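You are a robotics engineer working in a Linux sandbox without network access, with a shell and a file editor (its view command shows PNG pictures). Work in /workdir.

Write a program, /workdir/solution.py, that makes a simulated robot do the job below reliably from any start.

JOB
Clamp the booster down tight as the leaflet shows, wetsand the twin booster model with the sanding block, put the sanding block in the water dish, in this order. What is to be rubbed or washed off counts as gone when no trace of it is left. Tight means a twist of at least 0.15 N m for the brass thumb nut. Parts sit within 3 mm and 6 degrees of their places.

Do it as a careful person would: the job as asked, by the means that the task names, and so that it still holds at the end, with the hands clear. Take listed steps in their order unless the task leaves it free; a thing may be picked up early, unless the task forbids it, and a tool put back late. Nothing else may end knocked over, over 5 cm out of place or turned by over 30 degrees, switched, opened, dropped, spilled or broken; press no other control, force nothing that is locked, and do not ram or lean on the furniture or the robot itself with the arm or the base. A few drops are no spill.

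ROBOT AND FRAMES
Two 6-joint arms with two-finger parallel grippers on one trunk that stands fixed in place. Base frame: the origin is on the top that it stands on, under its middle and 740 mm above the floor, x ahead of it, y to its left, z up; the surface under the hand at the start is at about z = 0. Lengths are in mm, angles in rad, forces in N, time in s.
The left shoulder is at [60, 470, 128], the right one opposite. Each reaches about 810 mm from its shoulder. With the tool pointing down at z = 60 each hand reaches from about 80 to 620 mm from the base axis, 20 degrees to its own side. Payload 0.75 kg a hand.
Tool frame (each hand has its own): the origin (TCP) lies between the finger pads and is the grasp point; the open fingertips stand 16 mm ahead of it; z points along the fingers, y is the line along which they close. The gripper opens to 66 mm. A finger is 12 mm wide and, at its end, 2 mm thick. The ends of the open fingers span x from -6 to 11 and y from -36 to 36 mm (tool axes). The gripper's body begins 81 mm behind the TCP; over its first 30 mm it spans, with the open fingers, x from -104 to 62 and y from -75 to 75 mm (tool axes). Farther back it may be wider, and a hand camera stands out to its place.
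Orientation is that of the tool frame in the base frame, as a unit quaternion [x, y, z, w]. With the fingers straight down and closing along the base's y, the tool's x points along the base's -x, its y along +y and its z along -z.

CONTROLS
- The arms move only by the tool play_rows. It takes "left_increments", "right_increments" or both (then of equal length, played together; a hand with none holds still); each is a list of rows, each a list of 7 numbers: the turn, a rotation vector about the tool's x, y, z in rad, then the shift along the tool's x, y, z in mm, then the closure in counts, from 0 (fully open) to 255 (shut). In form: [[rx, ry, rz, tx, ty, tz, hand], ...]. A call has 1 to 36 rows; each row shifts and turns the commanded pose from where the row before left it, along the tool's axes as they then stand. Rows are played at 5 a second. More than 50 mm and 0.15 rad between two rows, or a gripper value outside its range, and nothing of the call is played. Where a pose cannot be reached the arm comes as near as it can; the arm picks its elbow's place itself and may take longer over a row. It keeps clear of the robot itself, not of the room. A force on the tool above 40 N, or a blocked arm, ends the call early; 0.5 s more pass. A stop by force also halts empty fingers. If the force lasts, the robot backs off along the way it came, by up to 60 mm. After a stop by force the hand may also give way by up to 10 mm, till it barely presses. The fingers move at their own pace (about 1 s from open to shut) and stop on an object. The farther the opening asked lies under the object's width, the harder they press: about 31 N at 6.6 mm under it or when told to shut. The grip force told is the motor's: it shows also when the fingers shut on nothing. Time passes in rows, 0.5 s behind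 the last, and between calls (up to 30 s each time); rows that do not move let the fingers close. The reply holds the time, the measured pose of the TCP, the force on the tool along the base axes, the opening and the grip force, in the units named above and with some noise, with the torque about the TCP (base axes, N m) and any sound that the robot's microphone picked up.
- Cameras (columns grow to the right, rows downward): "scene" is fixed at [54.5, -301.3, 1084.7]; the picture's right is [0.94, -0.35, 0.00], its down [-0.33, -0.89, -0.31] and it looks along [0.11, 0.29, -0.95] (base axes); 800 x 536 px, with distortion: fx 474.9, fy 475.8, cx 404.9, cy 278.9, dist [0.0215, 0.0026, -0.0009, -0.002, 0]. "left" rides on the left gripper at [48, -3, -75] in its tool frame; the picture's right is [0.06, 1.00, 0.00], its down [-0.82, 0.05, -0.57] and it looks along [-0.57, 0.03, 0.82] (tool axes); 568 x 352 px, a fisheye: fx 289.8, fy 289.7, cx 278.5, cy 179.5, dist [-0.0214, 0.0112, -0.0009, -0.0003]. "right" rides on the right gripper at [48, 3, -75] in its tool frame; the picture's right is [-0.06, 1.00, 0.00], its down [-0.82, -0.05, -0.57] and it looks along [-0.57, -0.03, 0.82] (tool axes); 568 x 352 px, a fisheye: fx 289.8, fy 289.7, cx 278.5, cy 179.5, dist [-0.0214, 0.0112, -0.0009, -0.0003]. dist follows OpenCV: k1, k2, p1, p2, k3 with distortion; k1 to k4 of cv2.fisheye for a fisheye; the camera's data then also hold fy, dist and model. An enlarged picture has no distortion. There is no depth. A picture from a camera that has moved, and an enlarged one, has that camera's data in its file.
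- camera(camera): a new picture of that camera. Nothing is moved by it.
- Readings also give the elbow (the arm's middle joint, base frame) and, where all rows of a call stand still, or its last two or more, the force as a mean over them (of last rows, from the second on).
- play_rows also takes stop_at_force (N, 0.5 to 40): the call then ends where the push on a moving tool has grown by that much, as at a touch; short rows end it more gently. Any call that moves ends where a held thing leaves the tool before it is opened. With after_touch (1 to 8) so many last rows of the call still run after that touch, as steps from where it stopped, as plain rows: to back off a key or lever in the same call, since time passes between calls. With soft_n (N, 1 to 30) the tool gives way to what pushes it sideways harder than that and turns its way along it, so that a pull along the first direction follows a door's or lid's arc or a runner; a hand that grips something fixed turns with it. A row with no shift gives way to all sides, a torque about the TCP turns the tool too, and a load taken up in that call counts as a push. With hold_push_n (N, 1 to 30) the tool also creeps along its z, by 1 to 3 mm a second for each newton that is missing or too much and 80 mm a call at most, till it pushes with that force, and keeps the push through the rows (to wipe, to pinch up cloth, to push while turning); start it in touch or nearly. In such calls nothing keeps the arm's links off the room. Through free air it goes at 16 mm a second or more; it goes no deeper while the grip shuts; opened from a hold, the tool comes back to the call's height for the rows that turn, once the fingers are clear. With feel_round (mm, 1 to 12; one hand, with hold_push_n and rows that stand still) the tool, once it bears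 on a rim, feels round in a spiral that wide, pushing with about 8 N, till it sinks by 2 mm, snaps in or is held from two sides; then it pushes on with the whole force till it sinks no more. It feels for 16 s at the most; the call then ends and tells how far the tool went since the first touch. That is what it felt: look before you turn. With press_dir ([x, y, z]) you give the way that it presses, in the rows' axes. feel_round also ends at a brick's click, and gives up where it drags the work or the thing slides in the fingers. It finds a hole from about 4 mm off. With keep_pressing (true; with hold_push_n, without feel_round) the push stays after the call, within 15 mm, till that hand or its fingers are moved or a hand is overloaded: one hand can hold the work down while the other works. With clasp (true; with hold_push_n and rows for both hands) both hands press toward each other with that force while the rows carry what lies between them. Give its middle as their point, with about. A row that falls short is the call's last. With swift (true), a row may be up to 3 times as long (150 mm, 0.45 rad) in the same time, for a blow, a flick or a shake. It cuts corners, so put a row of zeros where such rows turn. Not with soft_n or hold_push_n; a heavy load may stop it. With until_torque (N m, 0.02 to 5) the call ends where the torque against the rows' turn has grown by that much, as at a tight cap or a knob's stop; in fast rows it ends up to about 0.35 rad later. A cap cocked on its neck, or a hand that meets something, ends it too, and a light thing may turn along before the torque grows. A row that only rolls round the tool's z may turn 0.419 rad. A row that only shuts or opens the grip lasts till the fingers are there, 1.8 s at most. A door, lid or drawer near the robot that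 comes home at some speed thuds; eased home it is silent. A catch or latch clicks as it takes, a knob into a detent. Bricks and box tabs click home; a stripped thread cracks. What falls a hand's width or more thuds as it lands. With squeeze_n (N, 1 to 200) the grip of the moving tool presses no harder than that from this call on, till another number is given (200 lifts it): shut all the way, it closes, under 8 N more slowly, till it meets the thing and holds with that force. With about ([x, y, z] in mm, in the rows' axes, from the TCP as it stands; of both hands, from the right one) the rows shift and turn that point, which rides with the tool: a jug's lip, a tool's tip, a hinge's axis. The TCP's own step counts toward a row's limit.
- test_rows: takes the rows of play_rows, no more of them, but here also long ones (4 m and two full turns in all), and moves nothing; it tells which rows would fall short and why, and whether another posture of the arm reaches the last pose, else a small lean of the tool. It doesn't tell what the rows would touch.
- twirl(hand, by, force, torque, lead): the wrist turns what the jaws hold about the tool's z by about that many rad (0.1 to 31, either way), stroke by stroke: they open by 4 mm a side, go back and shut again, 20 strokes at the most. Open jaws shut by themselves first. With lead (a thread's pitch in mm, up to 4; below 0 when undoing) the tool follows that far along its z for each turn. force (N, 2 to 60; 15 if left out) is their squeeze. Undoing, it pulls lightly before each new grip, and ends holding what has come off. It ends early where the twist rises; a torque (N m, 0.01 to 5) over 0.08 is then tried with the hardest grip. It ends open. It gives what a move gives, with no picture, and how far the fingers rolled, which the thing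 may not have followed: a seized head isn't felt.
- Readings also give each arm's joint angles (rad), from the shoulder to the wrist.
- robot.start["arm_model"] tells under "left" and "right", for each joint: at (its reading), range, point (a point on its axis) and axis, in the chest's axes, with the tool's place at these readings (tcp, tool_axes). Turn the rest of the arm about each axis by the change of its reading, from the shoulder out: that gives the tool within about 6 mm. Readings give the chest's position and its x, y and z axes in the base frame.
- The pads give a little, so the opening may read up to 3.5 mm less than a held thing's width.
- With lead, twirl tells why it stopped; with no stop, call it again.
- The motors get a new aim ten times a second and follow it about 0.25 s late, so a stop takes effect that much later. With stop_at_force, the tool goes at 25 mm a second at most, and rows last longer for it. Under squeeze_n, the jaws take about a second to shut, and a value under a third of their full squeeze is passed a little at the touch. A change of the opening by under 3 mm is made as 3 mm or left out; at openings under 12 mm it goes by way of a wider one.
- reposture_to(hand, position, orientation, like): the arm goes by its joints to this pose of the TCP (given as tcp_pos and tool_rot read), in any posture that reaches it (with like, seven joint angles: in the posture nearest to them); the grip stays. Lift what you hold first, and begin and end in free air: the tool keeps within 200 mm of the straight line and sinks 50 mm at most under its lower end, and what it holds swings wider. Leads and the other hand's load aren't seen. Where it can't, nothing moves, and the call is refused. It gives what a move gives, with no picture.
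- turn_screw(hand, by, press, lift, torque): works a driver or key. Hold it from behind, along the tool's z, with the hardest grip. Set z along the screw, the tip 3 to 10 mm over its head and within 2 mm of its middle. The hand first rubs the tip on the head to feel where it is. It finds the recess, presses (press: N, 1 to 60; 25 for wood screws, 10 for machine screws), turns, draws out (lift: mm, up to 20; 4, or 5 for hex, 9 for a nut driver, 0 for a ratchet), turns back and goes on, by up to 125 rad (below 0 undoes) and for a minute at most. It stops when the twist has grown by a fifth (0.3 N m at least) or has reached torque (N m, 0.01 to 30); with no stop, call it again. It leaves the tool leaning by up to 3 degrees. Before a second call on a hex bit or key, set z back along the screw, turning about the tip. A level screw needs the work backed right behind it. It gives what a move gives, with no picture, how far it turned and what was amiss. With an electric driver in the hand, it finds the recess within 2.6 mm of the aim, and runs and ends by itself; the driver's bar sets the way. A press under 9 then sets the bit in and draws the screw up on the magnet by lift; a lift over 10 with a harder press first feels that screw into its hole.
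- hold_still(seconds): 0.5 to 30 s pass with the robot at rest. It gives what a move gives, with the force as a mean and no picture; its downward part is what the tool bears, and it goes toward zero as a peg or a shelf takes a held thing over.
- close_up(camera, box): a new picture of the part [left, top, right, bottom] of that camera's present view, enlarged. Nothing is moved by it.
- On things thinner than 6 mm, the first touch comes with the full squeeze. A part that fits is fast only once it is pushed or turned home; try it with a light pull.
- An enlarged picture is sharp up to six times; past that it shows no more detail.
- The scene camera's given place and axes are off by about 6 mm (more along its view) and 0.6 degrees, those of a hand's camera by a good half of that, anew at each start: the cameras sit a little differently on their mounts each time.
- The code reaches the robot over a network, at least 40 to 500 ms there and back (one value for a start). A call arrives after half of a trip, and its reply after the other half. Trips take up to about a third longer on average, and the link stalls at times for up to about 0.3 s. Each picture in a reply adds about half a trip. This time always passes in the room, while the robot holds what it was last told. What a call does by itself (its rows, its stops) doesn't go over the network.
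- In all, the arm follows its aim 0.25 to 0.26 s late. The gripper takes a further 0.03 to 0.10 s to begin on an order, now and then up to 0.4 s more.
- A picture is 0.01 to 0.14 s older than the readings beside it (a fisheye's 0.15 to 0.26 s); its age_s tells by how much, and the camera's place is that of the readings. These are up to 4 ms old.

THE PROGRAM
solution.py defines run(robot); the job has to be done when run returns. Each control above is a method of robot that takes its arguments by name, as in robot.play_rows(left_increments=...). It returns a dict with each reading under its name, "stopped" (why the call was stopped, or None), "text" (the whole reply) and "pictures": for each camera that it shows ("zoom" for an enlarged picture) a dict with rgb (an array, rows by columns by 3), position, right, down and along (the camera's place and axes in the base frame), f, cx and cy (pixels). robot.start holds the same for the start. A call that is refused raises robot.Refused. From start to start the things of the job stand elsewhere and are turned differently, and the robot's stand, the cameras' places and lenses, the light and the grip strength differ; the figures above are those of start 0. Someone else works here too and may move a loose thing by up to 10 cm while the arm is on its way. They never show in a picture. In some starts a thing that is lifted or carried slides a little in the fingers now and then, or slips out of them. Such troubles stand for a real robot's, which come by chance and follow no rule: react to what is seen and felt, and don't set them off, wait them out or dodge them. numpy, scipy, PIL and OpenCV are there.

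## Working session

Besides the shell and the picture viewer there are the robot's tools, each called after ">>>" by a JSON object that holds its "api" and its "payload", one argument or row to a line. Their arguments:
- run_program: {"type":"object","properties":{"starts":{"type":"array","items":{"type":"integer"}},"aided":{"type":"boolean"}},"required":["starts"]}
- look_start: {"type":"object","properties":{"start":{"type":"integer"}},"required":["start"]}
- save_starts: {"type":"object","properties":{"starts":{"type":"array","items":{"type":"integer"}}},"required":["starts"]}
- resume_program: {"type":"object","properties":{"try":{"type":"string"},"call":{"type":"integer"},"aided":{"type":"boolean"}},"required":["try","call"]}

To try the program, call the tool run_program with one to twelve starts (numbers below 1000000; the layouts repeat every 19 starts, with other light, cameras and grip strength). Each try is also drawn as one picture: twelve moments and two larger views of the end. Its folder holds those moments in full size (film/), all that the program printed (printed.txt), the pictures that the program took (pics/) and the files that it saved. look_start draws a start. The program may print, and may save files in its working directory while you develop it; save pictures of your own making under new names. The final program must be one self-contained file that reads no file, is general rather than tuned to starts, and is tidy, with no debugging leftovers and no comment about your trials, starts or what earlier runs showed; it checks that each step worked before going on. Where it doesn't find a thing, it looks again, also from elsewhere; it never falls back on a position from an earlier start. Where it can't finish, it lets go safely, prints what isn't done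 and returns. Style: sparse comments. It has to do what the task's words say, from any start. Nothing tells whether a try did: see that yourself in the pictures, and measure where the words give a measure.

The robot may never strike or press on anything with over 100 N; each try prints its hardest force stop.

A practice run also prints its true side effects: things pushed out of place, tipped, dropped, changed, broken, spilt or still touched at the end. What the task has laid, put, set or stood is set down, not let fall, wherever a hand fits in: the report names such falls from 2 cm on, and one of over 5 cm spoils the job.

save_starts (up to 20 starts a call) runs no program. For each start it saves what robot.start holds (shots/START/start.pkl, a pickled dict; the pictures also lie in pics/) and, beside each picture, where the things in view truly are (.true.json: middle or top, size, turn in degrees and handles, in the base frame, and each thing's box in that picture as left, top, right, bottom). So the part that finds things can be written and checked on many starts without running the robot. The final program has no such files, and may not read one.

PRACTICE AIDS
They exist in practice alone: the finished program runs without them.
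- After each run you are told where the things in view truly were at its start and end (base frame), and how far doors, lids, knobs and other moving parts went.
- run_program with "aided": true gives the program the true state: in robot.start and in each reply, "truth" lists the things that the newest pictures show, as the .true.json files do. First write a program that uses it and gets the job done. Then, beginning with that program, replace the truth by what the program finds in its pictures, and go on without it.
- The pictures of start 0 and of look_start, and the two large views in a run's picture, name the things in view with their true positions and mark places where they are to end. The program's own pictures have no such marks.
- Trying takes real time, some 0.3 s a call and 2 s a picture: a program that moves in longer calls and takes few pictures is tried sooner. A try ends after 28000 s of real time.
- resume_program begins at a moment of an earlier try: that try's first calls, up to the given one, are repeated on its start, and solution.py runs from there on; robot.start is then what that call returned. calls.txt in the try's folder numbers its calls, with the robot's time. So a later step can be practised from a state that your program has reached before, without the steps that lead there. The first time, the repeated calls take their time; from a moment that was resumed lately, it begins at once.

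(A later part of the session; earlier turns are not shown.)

View /workdir/v/m.png

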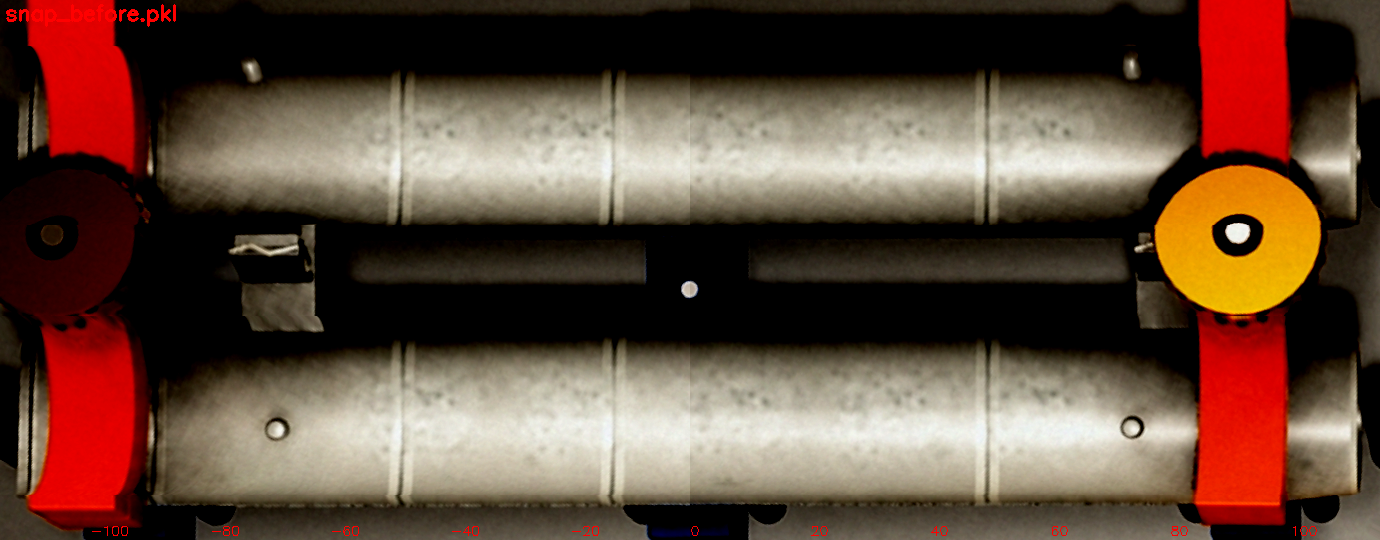

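```bash
cd /workdir && ls && ls runs | tail -8 && ls runs/024*/ && wc -l src/*.py && cat src/a_geom.py src/b_shapes.py
```

```text
build.py
calib.py
dev.py
exp.py
exp2.py
exp3.py
lg.sh
mont.py
pics
runs
sf.py
shots
show.py
snap.py
solution.py
src
start0
t1.py
t10.py
t11.py
t12.py
t13.py
t14.py
t2.py
t3.py
t4.py
t5.py
t6.py
t7.py
t8.py
t9.py
v
019_start32
019_start34
019_start36
020_start1
021_start1
022_start1
023_start1
024_start1
calls.txt
ck_525.pkl
ck_563.pkl
ck_569.pkl
film
film.png
fits.pkl
log.txt
pics
printed.txt
snap_before.pkl
solution.py
  181 src/a_geom.py
   88 src/b_shapes.py
   41 src/base0.py
  160 src/c_vision.py
  106 src/d_search.py
   77 src/e_kin.py
  181 src/f_hand.py
  235 src/g_world.py
  237 src/h_cell.py
  146 src/i_handling.py
  108 src/j_job.py
   32 src/x0.py
   54 src/y_dbg.py
 1646 total
"""Assembles the sanding cradle, wet-sands the twin booster and leaves the block in the water dish."""
import contextlib
import functools
import itertools

import cv2
import numpy as np
from scipy import ndimage
from scipy.optimize import least_squares
from scipy.spatial import ConvexHull
from scipy.spatial.transform import Rotation

DEG = np.pi / 180
EX, EY, EZ = np.eye(3)


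# ---------------------------------------------------------------- poses (4 x 4, mm)

def rot(vec):
    return Rotation.from_rotvec(np.array(vec, float)).as_matrix()


def rotvec(R):
    return Rotation.from_matrix(R[:3, :3]).as_rotvec()


def pose(p=(0, 0, 0), R=None):
    T = np.eye(4)
    T[:3, 3] = p
    if R is not None:
        T[:3, :3] = R
    return T


def shift(x=0.0, y=0.0, z=0.0):
    return pose((x, y, z))


def turn(axis, angle):
    return pose(R=rot(np.asarray(axis) * angle))


def inv(T):
    return pose(-T[:3, :3].T @ T[:3, 3], T[:3, :3].T)


def apply(T, P):
    return np.asarray(P, float) @ T[:3, :3].T + T[:3, 3]


def norm(v):
    return np.linalg.norm(v, axis=-1)


def unit(v):
    return v / np.maximum(norm(v), 1e-9)[..., None]


def moved(T, d):
    return pose(T[:3, 3] + d, T[:3, :3])


def nudged(T, x):
    """T shifted by x[:3] and turned about its own origin by x[3:], both in the outer axes."""
    return pose(T[:3, 3] + x[:3], rot(x[3:]) @ T[:3, :3])


def offset(T, origin):
    return np.r_[T[:3, 3] - origin[:3, 3], rotvec(T[:3, :3] @ origin[:3, :3].T)]


def between(A, B, count):
    """Evenly spaced poses from A (left out) to B."""
    return [nudged(A, offset(B, A) * k / count) for k in range(1, count + 1)]


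def heading(T):
    return np.arctan2(T[1, 0], T[0, 0])


def slope(v):
    return np.arccos(np.clip(v[2], -1, 1))


def wrap(a, period=2 * np.pi):
    return (a + period / 2) % period - period / 2


# ---------------------------------------------------------------- shapes

class Shape:
    """Edges with their two face normals, for matching, and convex solids, for hiding and clearance."""

    def __init__(self):
        self.rows, self.solids, self.corners = [], [], []

    def edge(self, a, b, n1, n2, weight=1.0):
        """A weight of 0 marks a crease of a round face, seen only as an outline."""
        self.rows.append(np.r_[a, b, unit(np.array(n1, float)), unit(np.array(n2, float)), weight])

    def solid(self, points):
        self.solids.append(np.unique(ConvexHull(points).equations.round(4), axis=0))
        self.corners.append(np.array(points, float))
        return self

    def prism(self, outline, x0, x1, pieces=None, weight=1.0):
        """An anticlockwise outline in (y, z), drawn out along x."""
        pts = [np.array([0.0, y, z]) for y, z in outline]
        normals = [np.cross(b - a, EX) for a, b in zip(pts, pts[1:] + pts[:1])]
        for i, (a, b) in enumerate(zip(pts, pts[1:] + pts[:1])):
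            self.edge(a + x0 * EX, b + x0 * EX, normals[i], -EX, weight)
            self.edge(a + x1 * EX, b + x1 * EX, normals[i], EX, weight)
            sharp = unit(normals[i - 1]) @ unit(normals[i]) < 0.3
            self.edge(a + x0 * EX, a + x1 * EX, normals[i - 1], normals[i], weight * sharp)
        for piece in pieces or [outline]:
            self.solid([(x, y, z) for x in (x0, x1) for y, z in piece])
        return self

    def box(self, x0, x1, y0, y1, z0, z1, weight=1.0):
        return self.prism([(y0, z0), (y1, z0), (y1, z1), (y0, z1)], x0, x1, weight=weight)

    def lathe(self, profile, at=np.eye(4), sides=32, solid=True):
        """Rows of (radius, height, edge weight), from bottom to top, turned about the z of `at`."""
        ang = np.arange(sides + 1) * 2 * np.pi / sides
        out = np.c_[np.cos(ang), np.sin(ang), 0 * ang] @ at[:3, :3].T
        mid, up = unit(out[:-1] + out[1:]), at[:3, 2]
        rings = [at[:3, 3] + out * r * (1 + 3.3 / sides ** 2) + up * h for r, h, _ in profile]
        faces = [np.tile(-up, (sides, 1))]
        faces += [mid * (b[1] - a[1]) - up * (b[0] - a[0]) for a, b in zip(profile, profile[1:])]
        faces += [np.tile(up, (sides, 1))]
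        for k, i in itertools.product(range(len(profile)), range(sides)):
            self.edge(rings[k][i], rings[k][i + 1], faces[k][i], faces[k + 1][i], profile[k][2])
            if k and profile[k][1] != profile[k - 1][1]:
                self.edge(rings[k - 1][i], rings[k][i], faces[k][i - 1], faces[k][i], 0)
        if solid:
            self.solid(np.vstack([ring[:-1:sides // 8] for ring in rings]))
        return self

    def rim(self, radius, z, facing, weight=2.0):
        """The mouth of a hole on the z axis."""
        ang = np.arange(25) * np.pi / 12
        ring = np.c_[np.cos(ang), np.sin(ang), 0 * ang] * radius * 1.006 + z * EZ
        for a, b in zip(ring, ring[1:]):
            self.edge(a, b, facing * EZ, facing * EZ, weight)
        return self

    def done(self, gains=(0.6, 1.0, 1.0)):
        """gains: how much brightness and the two colour ratios count at its edges."""
        self.gains = np.array(gains, np.float32)
        table = np.array(self.rows).reshape(-1, 13)
        self.a, self.b, self.n1, self.n2 = (table[:, i:i + 3] for i in (0, 3, 6, 9))
        self.weight = table[:, 12]
        self.points = np.vstack(self.corners)
        self.lo, self.hi = self.points.min(0), self.points.max(0)
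        self.centre = (self.lo + self.hi) / 2
        return self

    def hides(self, P, eye, grow=-0.25):
        """Which of the points P this shape hides from the eye (all in its own frame)."""
        hidden = np.zeros(len(P), bool)
        for planes in self.solids:
            f0 = P @ planes[:, :3].T + planes[:, 3] - grow
            f1 = planes[:, :3] @ eye + planes[:, 3] - grow
            t = f0 / np.where(np.abs(f0 - f1) < 1e-9, 1e-9, f0 - f1)
            enter = np.where(f0 > 0, np.where(f1 > 0, 2.0, t), 0.0).max(1)
            leave = np.where((f0 <= 0) & (f1 > 0), t, 1.0).min(1)
            hidden |= enter < leave
        return hidden

    def distance(self, P):
        """A lower bound of the distance of each point from the shape, negative inside."""
        return np.min([(P @ planes[:, :3].T + planes[:, 3]).max(1) for planes in self.solids], axis=0)

    def seen_edges(self, eye):
        view = eye - self.a
        front1, front2 = (self.n1 * view).sum(1) > 0, (self.n2 * view).sum(1) > 0
        outline = front1 != front2
        keep = outline | (front1 & (self.weight > 0))
        weight = np.where(outline, np.maximum(self.weight, 1.0), self.weight * 0.7)
        return self.a[keep], self.b[keep], weight[keep]


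# ---------------------------------------------------------------- the things (origin: middle of the underside)

BOARD_TOP = 8.0
PLATE_TOP = 14.0
STUD_X = 95.0
STUD_TIP = 86.0
PIN_TIP = 34.0
TUBE_Y, TUBE_R = 22.5, 15.0
SADDLE_SEAT, BOOSTER_SEAT, BAR_SEAT, NUT_SEAT = PLATE_TOP, 26.9, 48.5, 70.4
GREY = (1.0, 0.5, 0.5)


def plate_shape():
    s, top = Shape().box(-130, 130, -54.9, 54.9, 0, PLATE_TOP), PLATE_TOP
    signs = list(itertools.product((-1, 1), repeat=2))
    for x in (-STUD_X, 0, STUD_X):
        tip = STUD_TIP if x else PIN_TIP
        s.lathe([(2.95, top, 1), (2.95, tip - 1, 0), (2.2, tip, 0)], shift(x), 16)
        for a, b in signs:
            s.lathe([(2.9, top, 1), (2.9, top + 4.6, 0), (1.5, top + 6, 0)], shift(x + a * 10.6, b * 33.8), 16)
    for a, b in signs:
        s.lathe([(3.9, top, 1), (3.9, top + 32.5, 0), (2, top + 34.4, 0)], shift(a * 118, b * 22.45), 16)
    return s.done(GREY)


def saddle_shape():
    half = [(42, 0), (42, 20.9), (37, 20.9), (27.8, 11.9), (17.1, 11.9), (7.9, 20.9)]
    outline = half + [(-y, z) for y, z in half[::-1]]
    horn = [(42, 11.9), (42, 20.9), (37, 20.9), (27.8, 11.9)]
    pieces = [[(-42, 0), (42, 0), (42, 11.9), (-42, 11.9)], horn, [(-y, z) for y, z in horn], outline[4:8]]
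    return Shape().prism(outline, -7, 7, pieces).rim(3.5, 20.9, 1).rim(3.5, 0, -1).done()


def bar_shape():
    half = [(37.1, 12), (37.1, 0), (42, 0), (42, 22)]
    foot = [(37.1, 0), (42, 0), (42, 12), (37.1, 12)]
    pieces = [[(-42, 12), (42, 12), (42, 22), (-42, 22)], foot, [(-y, z) for y, z in foot]]
    s = Shape().prism(half + [(-y, z) for y, z in half[::-1]], -7, 7, pieces)
    s.box(-6.3, 6.3, 13.5, 31.5, 8.4, 12, 0).box(-6.3, 6.3, -31.5, -13.5, 8.4, 12, 0)
    return s.rim(3.85, 22, 1).rim(3.85, 12, -1).done((1.0, 1.7, 1.4))


def nut_shape():
    s = Shape().lathe([(6.5, 0, 1), (6.5, 6, 0)]).lathe([(12.9, 6, 0), (13.25, 6.3, 0), (13.25, 15.2, 0), (12.9, 16, 1)])
    return s.rim(3.8, 16, 1).rim(3.3, 0, -1, 1).done()


def booster_shape():
    s = Shape()
    for y in (-TUBE_Y, TUBE_Y):
        s.lathe([(13, -111, 1), (15.1, -107.5, 0), (15.1, 97, 0), (13.2, 111.4, 1)],
                shift(0, y, TUBE_R) @ turn(EY, np.pi / 2))
    for x in (-66, 82):
        for dx in (-6.2, 6.2):
            s.edge((x + dx, -8, 20), (x + dx, 8, 20), EZ, np.sign(dx) * EX, 2)
        s.solid(list(itertools.product((x - 6, x + 6), (-8, 8), (10, 20))))
        s.solid(list(itertools.product((x - 6, x + 6), (-2, 2), (20, 33))))
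    return s.done(GREY)


@functools.lru_cache
def finger_shape(gap, length=97.0):
    s = Shape()
    for k in (-1, 1):
        tip = np.array([[5, 0, 16], [-5, 0, 16], [-5, 1.7, 16], [5, 1.7, 16]])
        back = tip + np.array([[6.3, 0, -30], [-9.8, 2.7, -30], [-9.8, 13.1, -30], [6.3, 13.1, -30]]) * length / 30
        tip, back = (tip + gap / 2 * EY) * [1, k, 1], (back + gap / 2 * EY) * [1, k, 1]
        normals = [np.cross(tip[(i + 1) % 4] - tip[i], back[i] - tip[i]) for i in range(4)]
        normals = [n * np.sign(n @ (tip[i] - np.vstack([tip, back]).mean(0))) for i, n in enumerate(normals)]
        for i in range(4):
            s.edge(tip[i], tip[(i + 1) % 4], normals[i], EZ, 0)
            s.edge(tip[i], back[i], normals[i - 1], normals[i], 0)
        s.solid(np.vstack([tip, back]))
    return s.done(GREY)


SHAPES = {
    "plate": plate_shape(),
    "saddle": saddle_shape(),
    "bar": bar_shape(),
    "nut": nut_shape(),
    "booster": booster_shape(),
    "block": Shape().box(-22, 22, -14, 14, 4.2, 23.7).box(-22, 22, -14, 14, 0, 4.2, 0).done(),
    "dish": Shape().lathe([(49, 0, 1), (53.5, 32, 1)], sides=48).rim(50.3, 32, 1, 1).done((1, 1, 1)),
    "board": Shape().box(-400, 400, -160, 160, 0, BOARD_TOP).done(),
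}
```

```bash
cd /workdir && cat src/c_vision.py src/d_search.py src/e_kin.py
```

```text
# ---------------------------------------------------------------- pictures

class View:
    """One picture with its camera. T is the camera's pose in the base frame."""

    def __init__(self, pic):
        u, _, vt = np.linalg.svd(np.column_stack([pic["right"], pic["down"], pic["along"]]))
        self.T = pose(pic["position"], u @ vt)
        self.rgb = np.asarray(pic["rgb"])
        self.size = np.array(self.rgb.shape[1::-1])
        self.f = np.array([pic["f"], pic.get("fy", pic["f"])], float)
        self.c = np.array([pic["cx"], pic["cy"]], float)
        self.model, self.dist = pic.get("model"), pic.get("dist")
        self.blockers = []
        self._smooth, self._maps = None, {}

    def pixels(self, P):
        """Pixels of points given in the base frame."""
        C = (np.asarray(P, float) - self.T[:3, 3]) @ self.T[:3, :3]
        xy = C[..., :2] / np.maximum(C[..., 2:], 1e-3)
        if self.model == "fisheye":
            r = np.maximum(norm(xy), 1e-9)[..., None]
            a = np.arctan(r)
            xy = xy * a * np.polyval([*self.dist[::-1], 1], a * a) / r
        elif self.model:
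            k1, k2, p1, p2, k3 = self.dist
            x, y = xy[..., 0], xy[..., 1]
            r2 = x * x + y * y
            k = np.polyval([k3, k2, k1, 1], r2)
            xy = np.stack([x * k + 2 * p1 * x * y + p2 * (r2 + 2 * x * x),
                           y * k + 2 * p2 * x * y + p1 * (r2 + 2 * y * y)], -1)
        return xy * self.f + self.c

    def under(self, uv, z):
        """The points at height z that the pixels show, in a picture without distortion."""
        rays = np.concatenate([(uv - self.c) / self.f, np.ones_like(uv[..., :1])], -1) @ self.T[:3, :3].T
        return self.T[:3, 3] + rays * (z - self.T[2, 3]) / rays[..., 2:]

    def inside(self, uv, margin=2):
        return ((uv >= margin) & (uv <= self.size - 1 - margin)).all(-1)

    def scale(self, p):
        """Pixels per mm near the point p."""
        return self.f[0] / max((p - self.T[:3, 3]) @ self.T[:3, 2], 20.0)

    def hidden(self, P):
        out = np.zeros(len(P), bool)
        for shape, T, grow in self.blockers:
            out |= shape.hides(apply(inv(T), P), apply(inv(T), self.T[:3, 3]), grow)
        return out

    @property
    def smooth(self):
        if self._smooth is None:
            self._smooth = cv2.GaussianBlur(self.rgb.astype(np.float32), (0, 0), 0.7)
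        return self._smooth

    def maps(self, gains, zoom):
        key = (*gains, zoom)
        if key not in self._maps:
            self._maps[key] = edge_maps(self, gains, zoom)
        return self._maps[key]


def tones(rgb):
    """Log brightness and two log colour ratios: a shadow changes little but the first."""
    return np.log(rgb + 28) @ np.array([[1 / 3, 1.6, 0], [1 / 3, -1.6, 1.2], [1 / 3, 0, -1.2]], np.float32)


def sample(image, uv):
    uv = uv.astype(np.float32)
    return cv2.remap(image, uv[..., 0], uv[..., 1], cv2.INTER_LINEAR, borderMode=cv2.BORDER_REPLICATE)


def edge_points(view, shape, T, count=420, cut=True):
    """Evenly spread visible edge points (shape frame), their tangents and weights."""
    eye = apply(inv(T), view.T[:3, 3])
    a, b, weight = shape.seen_edges(eye)
    span = norm(np.cross(b - a, unit((a + b) / 2 - eye))) / norm((a + b) / 2 - eye) * weight
    total = np.r_[0, np.cumsum(span)]
    at = (np.arange(count) + 0.5) / count * total[-1]
    i = np.clip(np.searchsorted(total, at) - 1, 0, len(a) - 1)
    P = a[i] + (b - a)[i] * ((at - total[i]) / np.maximum(span[i], 1e-12))[:, None]
    world, keep = apply(T, P), ~shape.hides(P, eye)
    if cut:
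        keep &= view.inside(view.pixels(world), 3) & ((world - view.T[:3, 3]) @ view.T[:3, 2] > 15) & ~view.hidden(world)
    return P[keep], unit(b - a)[i][keep], np.minimum(weight[i][keep], 1.0)


def edge_frames(view, T, P, tangent):
    uv = view.pixels(apply(T, P))
    along = unit(view.pixels(apply(T, P + 0.1 * tangent)) - uv)
    return uv, along, along[:, ::-1] * [1, -1]


def edge_peaks(view, uv, along, across, reach, gains, keep=4):
    """The clearest picture edges across each model edge: signed distances (px) and clarity (0 to 1)."""
    s = np.arange(-reach - 2, reach + 3, dtype=float)
    grid = uv[:, None] + s[None, :, None] * across[:, None]
    lines = [sample(view.smooth, grid + k * along[:, None]) for k in (-1.5, 0, 1.5)]
    mean = sum(lines) / 3
    step, tone = norm(mean[:, 2:] - mean[:, :-2]), tones(mean)
    before, here, after = step[:, :-2], step[:, 1:-1], step[:, 2:]
    contrast = norm((tone[:, 3:-1] - tone[:, 1:-3]) * gains)
    sideways = norm((tones(lines[2]) - tones(lines[0]))[:, 2:-2] * gains)
    strength = np.maximum(contrast - 0.7 * sideways - 0.012, 0) * ((here >= before) & (here > after))
    fine = 0.5 * (before - after) / np.minimum(before - 2 * here + after, -1e-9)
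    place = s[2:-2] + np.clip(fine, -0.5, 0.5)
    best = np.argsort(-strength, axis=1)[:, :keep]
    strength = np.take_along_axis(strength, best, 1)
    return np.take_along_axis(place, best, 1), strength ** 2 / (strength ** 2 + 0.07 ** 2)


def pixel_rates(view, T, P, across):
    """How far each edge point moves across its edge (px) per unit of a nudge of T."""
    world = apply(T, P)
    uv = view.pixels(world)
    rates = np.stack([((view.pixels(world + 0.05 * e) - uv) * across).sum(1) / 0.05 for e in np.eye(3)], 1)
    return np.c_[rates, np.cross(world - T[:3, 3], rates)]


class Fit:
    """A pose, the share of its edges found (in all, and in the worst direction) and in sight, and its information."""

    def __init__(self, T, score=0.0, worst=0.0, sight=0.0, info=None):
        self.T, self.score, self.worst, self.sight, self.info = T, score, worst, sight, info


def fit_edges(view, shape, T, prior, reaches=(16, 8, 4, 3), anchor=None, count=420):
    """Refines the pose T on the picture's edges. prior: 6 x 6 information of the offset from the anchor."""
    anchor = T if anchor is None else anchor
    count = int(count / np.clip(len(edge_points(view, shape, T, 100)[0]) / 80, 0.25, 1))
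    for reach in reaches:
        P, tangent, weight = edge_points(view, shape, T, count)
        if len(P) < 12:
            return Fit(T)
        uv, along, across = edge_frames(view, T, P, tangent)
        place, clarity = edge_peaks(view, uv, along, across, reach, shape.gains, 4 if reach < 10 else 6)
        J, x, start = pixel_rates(view, T, P, across), np.zeros(6), offset(T, anchor)
        for sigma in np.geomspace(reach * 0.55, max(reach * 0.16, 0.6), 7):
            miss = place - (J @ x)[:, None]
            like = clarity * np.exp(-0.5 * (miss / sigma) ** 2)
            share = like / (like.sum(1, keepdims=True) + 0.15) * weight[:, None] * 0.2 / sigma ** 2
            H = (J * share.sum(1)[:, None]).T @ J + prior
            x = x + np.linalg.solve(H, J.T @ (share * miss).sum(1) - prior @ (start + x))
        T = nudged(T, x)
    miss = place - (J @ x)[:, None]
    hit = (clarity * np.exp(-0.5 * (miss / 1.0) ** 2)).max(1)
    ways = np.arange(12) * np.pi / 12
    facing = (across @ [np.cos(ways), np.sin(ways)]) ** 4 * weight[:, None] + 1e-6
    return Fit(T, hit @ weight / weight.sum(), (hit @ facing / facing.sum(0)).min(), len(P) / count, H)


def belief(mm, degrees, axes=np.eye(3)):
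    """Information matrix from standard deviations along the given axes."""
    sigma = np.r_[np.broadcast_to(mm, 3), np.broadcast_to(degrees, 3) * DEG]
    both = np.kron(np.eye(2), axes)
    return both @ np.diag(sigma ** -2.0) @ both.T



def edge_maps(view, gains, zoom):
    """How clear an edge of each of eight directions lies at or next to each pixel of the resized picture."""
    small = cv2.resize(view.rgb, None, fx=zoom, fy=zoom, interpolation=cv2.INTER_AREA if zoom < 1 else cv2.INTER_LINEAR)
    tone = tones(cv2.GaussianBlur(small.astype(np.float32), (0, 0), 0.7)) * gains
    gx, gy = (cv2.Sobel(tone, cv2.CV_32F, *d, ksize=3, scale=0.25) for d in ((1, 0), (0, 1)))
    xx, xy, yy = (gx * gx).sum(2), (gx * gy).sum(2), (gy * gy).sum(2)
    angles = np.arange(8, dtype=np.float32) * np.pi / 8
    steps = [np.sqrt(np.abs(c * c * xx + 2 * c * s * xy + s * s * yy)) for c, s in zip(np.cos(angles), np.sin(angles))]
    maps = []
    for k in range(8):
        strength = np.maximum(steps[k] - steps[k - 4] - 0.012, 0) ** 2
        maps.append(cv2.GaussianBlur(strength / (strength + 0.07 ** 2), (0, 0), 0.6))
    return np.pad(maps, ((0, 0), (1, 1), (1, 1)))


def edge_ways(across):
    return np.round(np.arctan2(across[:, 1], across[:, 0]) * 8 / np.pi).astype(int) % 8


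def sweep(view, shape, starts, mm, keep=4):
    """The best matches among level shifts of the poses in starts, by up to mm."""
    step = max(1.3, mm / 24)
    zoom = min(1.5 / (step * view.scale(starts[0][:3, 3])), 1.0)
    maps = view.maps(shape.gains, zoom)
    line = np.arange(-(mm // step), mm // step + 1) * step
    shifts = np.stack(np.meshgrid(line, line, 0.0), -1).reshape(-1, 3)
    found = []
    for T in starts:
        P, tangent, weight = edge_points(view, shape, T, 150)
        if len(P) < 12:
            continue
        way = edge_ways(edge_frames(view, T, P, tangent)[2])
        uv = np.round((view.pixels(apply(T, P) + shifts[:, None]) + 0.5) * zoom + 0.5).astype(int)
        uv = np.clip(uv, 0, np.array(maps.shape[:0:-1]) - 1)
        score = (maps[way, uv[..., 1], uv[..., 0]] @ weight / weight.sum()).reshape(len(line), -1)
        peaks = np.flatnonzero(score == ndimage.maximum_filter(score, 5))
        found += [(score.flat[i], moved(T, shifts[i])) for i in peaks[np.argsort(-score.flat[peaks])[:keep]]]
    return [T for _, T in sorted(found, key=lambda item: -item[0])[:keep]]


def turned(T, degrees, step=3.0):
    """T turned about the vertical in steps, by up to so many degrees either way."""
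    count = int(np.ceil(degrees / step))
    return [nudged(T, np.r_[0, 0, 0, 0, 0, k * step * DEG]) for k in sorted(range(-count, count + 1), key=abs)]


def best_fit(view, shape, starts, prior, anchor=None, shakes=4):
    """The best edge fit from the starts, and from poses scattered round the leader."""
    px = view.scale(starts[0][:3, 3])
    reaches = [int(np.clip(mm * px, least, 22)) for mm, least in ((4, 6), (2, 4), (1, 3), (0.6, 3))]
    fits = [(fit_edges(view, shape, T, prior, reaches, anchor), T) for T in starts]
    best, start = max(fits, key=lambda item: item[0].score)
    noise = np.random.default_rng(0)
    spread = np.minimum(np.sqrt(np.diag(np.linalg.inv(prior))), [1.5, 1.5, 2.5, 0.06, 0.06, 0.03])
    for _ in range(shakes):
        fit = fit_edges(view, shape, nudged(best.T, noise.normal(0, spread)), prior, reaches[1:],
                        start if anchor is None else anchor)
        best = max(best, fit, key=lambda item: item.score)
    return best


def overhead(views, low, high, px=1.5):
    """Pictures taken from one place, joined as if the camera had looked straight down on that part of the top."""
    eye = views[0].T[:3, 3]
    xs, ys = np.arange(low[0], high[0], 1 / px), np.arange(high[1], low[1], -1 / px)
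    ground = np.stack([*np.meshgrid(xs, ys), np.zeros((len(ys), len(xs)))], -1)
    rgb, depth = np.zeros(ground.shape, np.uint8), np.zeros(ground.shape[:2])
    for view in views:
        uv = cv2.resize(view.pixels(ground[::4, ::4] + np.array([1.5, -1.5, 0]) / px), None, fx=4, fy=4)[:len(ys), :len(xs)]
        margin = np.minimum(uv, view.size - 1 - uv).min(-1)
        rgb[margin > depth] = sample(view.rgb, uv)[margin > depth]
        depth = np.maximum(depth, margin)
    rgb[depth == 0] = rgb[depth > 0].mean(0)
    return View(dict(rgb=rgb, position=eye, right=EX, down=-EY, along=-EZ, f=px * eye[2],
                     cx=(eye[0] - low[0]) * px, cy=(high[1] - eye[1]) * px))


def scan(view, shape, starts, step, bonus, keep):
    """The best matches anywhere in an overhead view, among level shifts of the poses in starts."""
    zoom = view.T[2, 3] / (view.f[0] * step)
    maps, border = view.maps(shape.gains, zoom)[:, 1:-1, 1:-1], int(norm(shape.hi - shape.lo) / step) + 20
    rows, columns = maps.shape[1:]
    maps = np.pad(maps, ((0, 0), (border, border), (border, border)))
    cell = int(view.T[2, 3] * (0.1 + 0.03 * step) / step)
    score, choice = np.zeros((rows, columns), np.float32), np.zeros((rows, columns), int)

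    def place(row, column):
        return view.under((np.array([column, row]) + 0.5) / zoom - 0.5, 0.0)

    for r, c in itertools.product(range(0, rows, cell), range(0, columns, cell)):
        best, chosen = score[r:r + cell, c:c + cell], choice[r:r + cell, c:c + cell]
        h, w = best.shape
        windows = np.lib.stride_tricks.sliding_window_view(maps, (h, w), (1, 2))
        for i, start in enumerate(starts):
            T = moved(start, place(r + h // 2, c + w // 2))
            P, tangent, weight = edge_points(view, shape, T, 100, cut=False)
            uv, _, across = edge_frames(view, T, P, tangent)
            u, v = np.round((uv + 0.5) * zoom - 0.5).astype(int).T + border - [[w // 2], [h // 2]]
            ways = (tangent[:, :2].T ** 2 * weight).astype(np.float32)
            here = np.sqrt(np.tensordot(ways / ways.sum(1, keepdims=True), windows[edge_ways(across), v, u], 1).prod(0))
            chosen[here > best], best[here > best] = i, here[here > best]
    score += cv2.resize(bonus, (columns, rows))
    peaks = np.argwhere(score == ndimage.maximum_filter(score, int(min(shape.hi - shape.lo) / step) * 2 + 1))
    return [moved(starts[choice[r, c]], place(r, c)) for r, c in sorted(peaks, key=lambda p: -score[p[0], p[1]])[:keep]]

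# ---------------------------------------------------------------- arm geometry

JOINTS = [0, 1, 3, 4, 5, 6]
DOWN = np.diag([-1.0, 1.0, -1.0])


def screw(axis, point, angle):
    K = np.array([[0, -axis[2], axis[1]], [axis[2], 0, -axis[0]], [-axis[1], axis[0], 0]])
    R = np.eye(3) + np.sin(angle) * K + (1 - np.cos(angle)) * K @ K
    return pose(point - R @ point, R)


def angle_about(axis, a, b):
    a, b = a - axis * (axis @ a), b - axis * (axis @ b)
    return np.arctan2(axis @ np.cross(a, b), a @ b)


class Chain:
    """Six joints: a turntable, two parallel hinges and a ball wrist."""

    def __init__(self, model, chest):
        self.range = np.array(model["range"], float)[JOINTS]
        self.axes = unit(np.array(model["axis"], float)[JOINTS]) @ chest[:3, :3].T
        self.points = apply(chest, np.array(model["point"], float)[JOINTS])
        u, _, vt = np.linalg.svd(np.array(model["tool_axes"], float).T)
        self.tool = chest @ pose(model["tcp"], u @ vt)
        links = self.links(-np.array(model["at"], float)[JOINTS])
        self.axes = np.array([T[:3, :3] @ a for T, a in zip(links, self.axes)])
        self.points = np.array([apply(T, p) for T, p in zip(links, self.points)])
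        self.tool = links[-1] @ self.tool
        self.shoulder, self.wrist = self.points[1], apply(inv(self.tool), self.points[4])
        self.upper, self.fore = self.points[2] - self.points[1], self.points[4] - self.points[2]
        self.span = norm(self.upper) + norm(self.fore)

    def links(self, q):
        return list(itertools.accumulate(map(screw, self.axes, self.points, q), np.matmul))

    def forward(self, q):
        return self.links(q)[-1] @ self.tool

    def jacobian(self, q):
        links = self.links(q)
        tip = (links[-1] @ self.tool)[:3, 3]
        axes = np.array([T[:3, :3] @ a for T, a in zip(links, self.axes)])
        points = np.array([apply(T, p) for T, p in zip(links, self.points)])
        return np.vstack([np.cross(axes, tip - points).T, axes.T])

    def slack(self, T):
        """How much farther the wrist could be stretched out, in mm."""
        return self.span - norm(apply(T, self.wrist) - self.shoulder)

    def refine(self, q, T):
        """The joint angles next to q that give the pose T."""
        weights = np.array([1, 1, 1, 200, 200, 200])
        for _ in range(2):
            J = self.jacobian(q) * weights[:, None]
            q = q + np.linalg.solve(J.T @ J + 10 * np.eye(6), J.T @ (offset(T, self.forward(q)) * weights))
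        return q

    def inverse(self, T):
        """Joint angles with the elbow up and the wrist bent down, for a pose within reach."""
        a, w = self.axes, apply(T, self.wrist) - self.shoulder
        q = np.zeros(6)
        q[0] = angle_about(a[0], EX, w)
        w = screw(a[0], np.zeros(3), -q[0])[:3, :3] @ w
        bend = (w @ w - self.upper @ self.upper - self.fore @ self.fore) / (2 * norm(self.upper) * norm(self.fore))
        q[2] = np.arccos(np.clip(bend, -1, 1)) * np.sign(a[2][1]) - angle_about(a[2], self.upper, self.fore)
        q[1] = angle_about(a[1], self.upper + screw(a[2], np.zeros(3), q[2])[:3, :3] @ self.fore, w)
        R = self.links(q[:3])[-1][:3, :3].T @ T[:3, :3] @ self.tool[:3, :3].T
        spin = R @ a[5]
        q[4] = np.arccos(np.clip(spin @ a[5], -1, 1))
        q[3] = angle_about(a[3], screw(a[4], np.zeros(3), q[4])[:3, :3] @ a[5], spin)
        rest = (screw(a[3], np.zeros(3), q[3]) @ screw(a[4], np.zeros(3), q[4]))[:3, :3].T @ R
        q[5] = angle_about(a[5], a[4], rest @ a[4])
        return q
```

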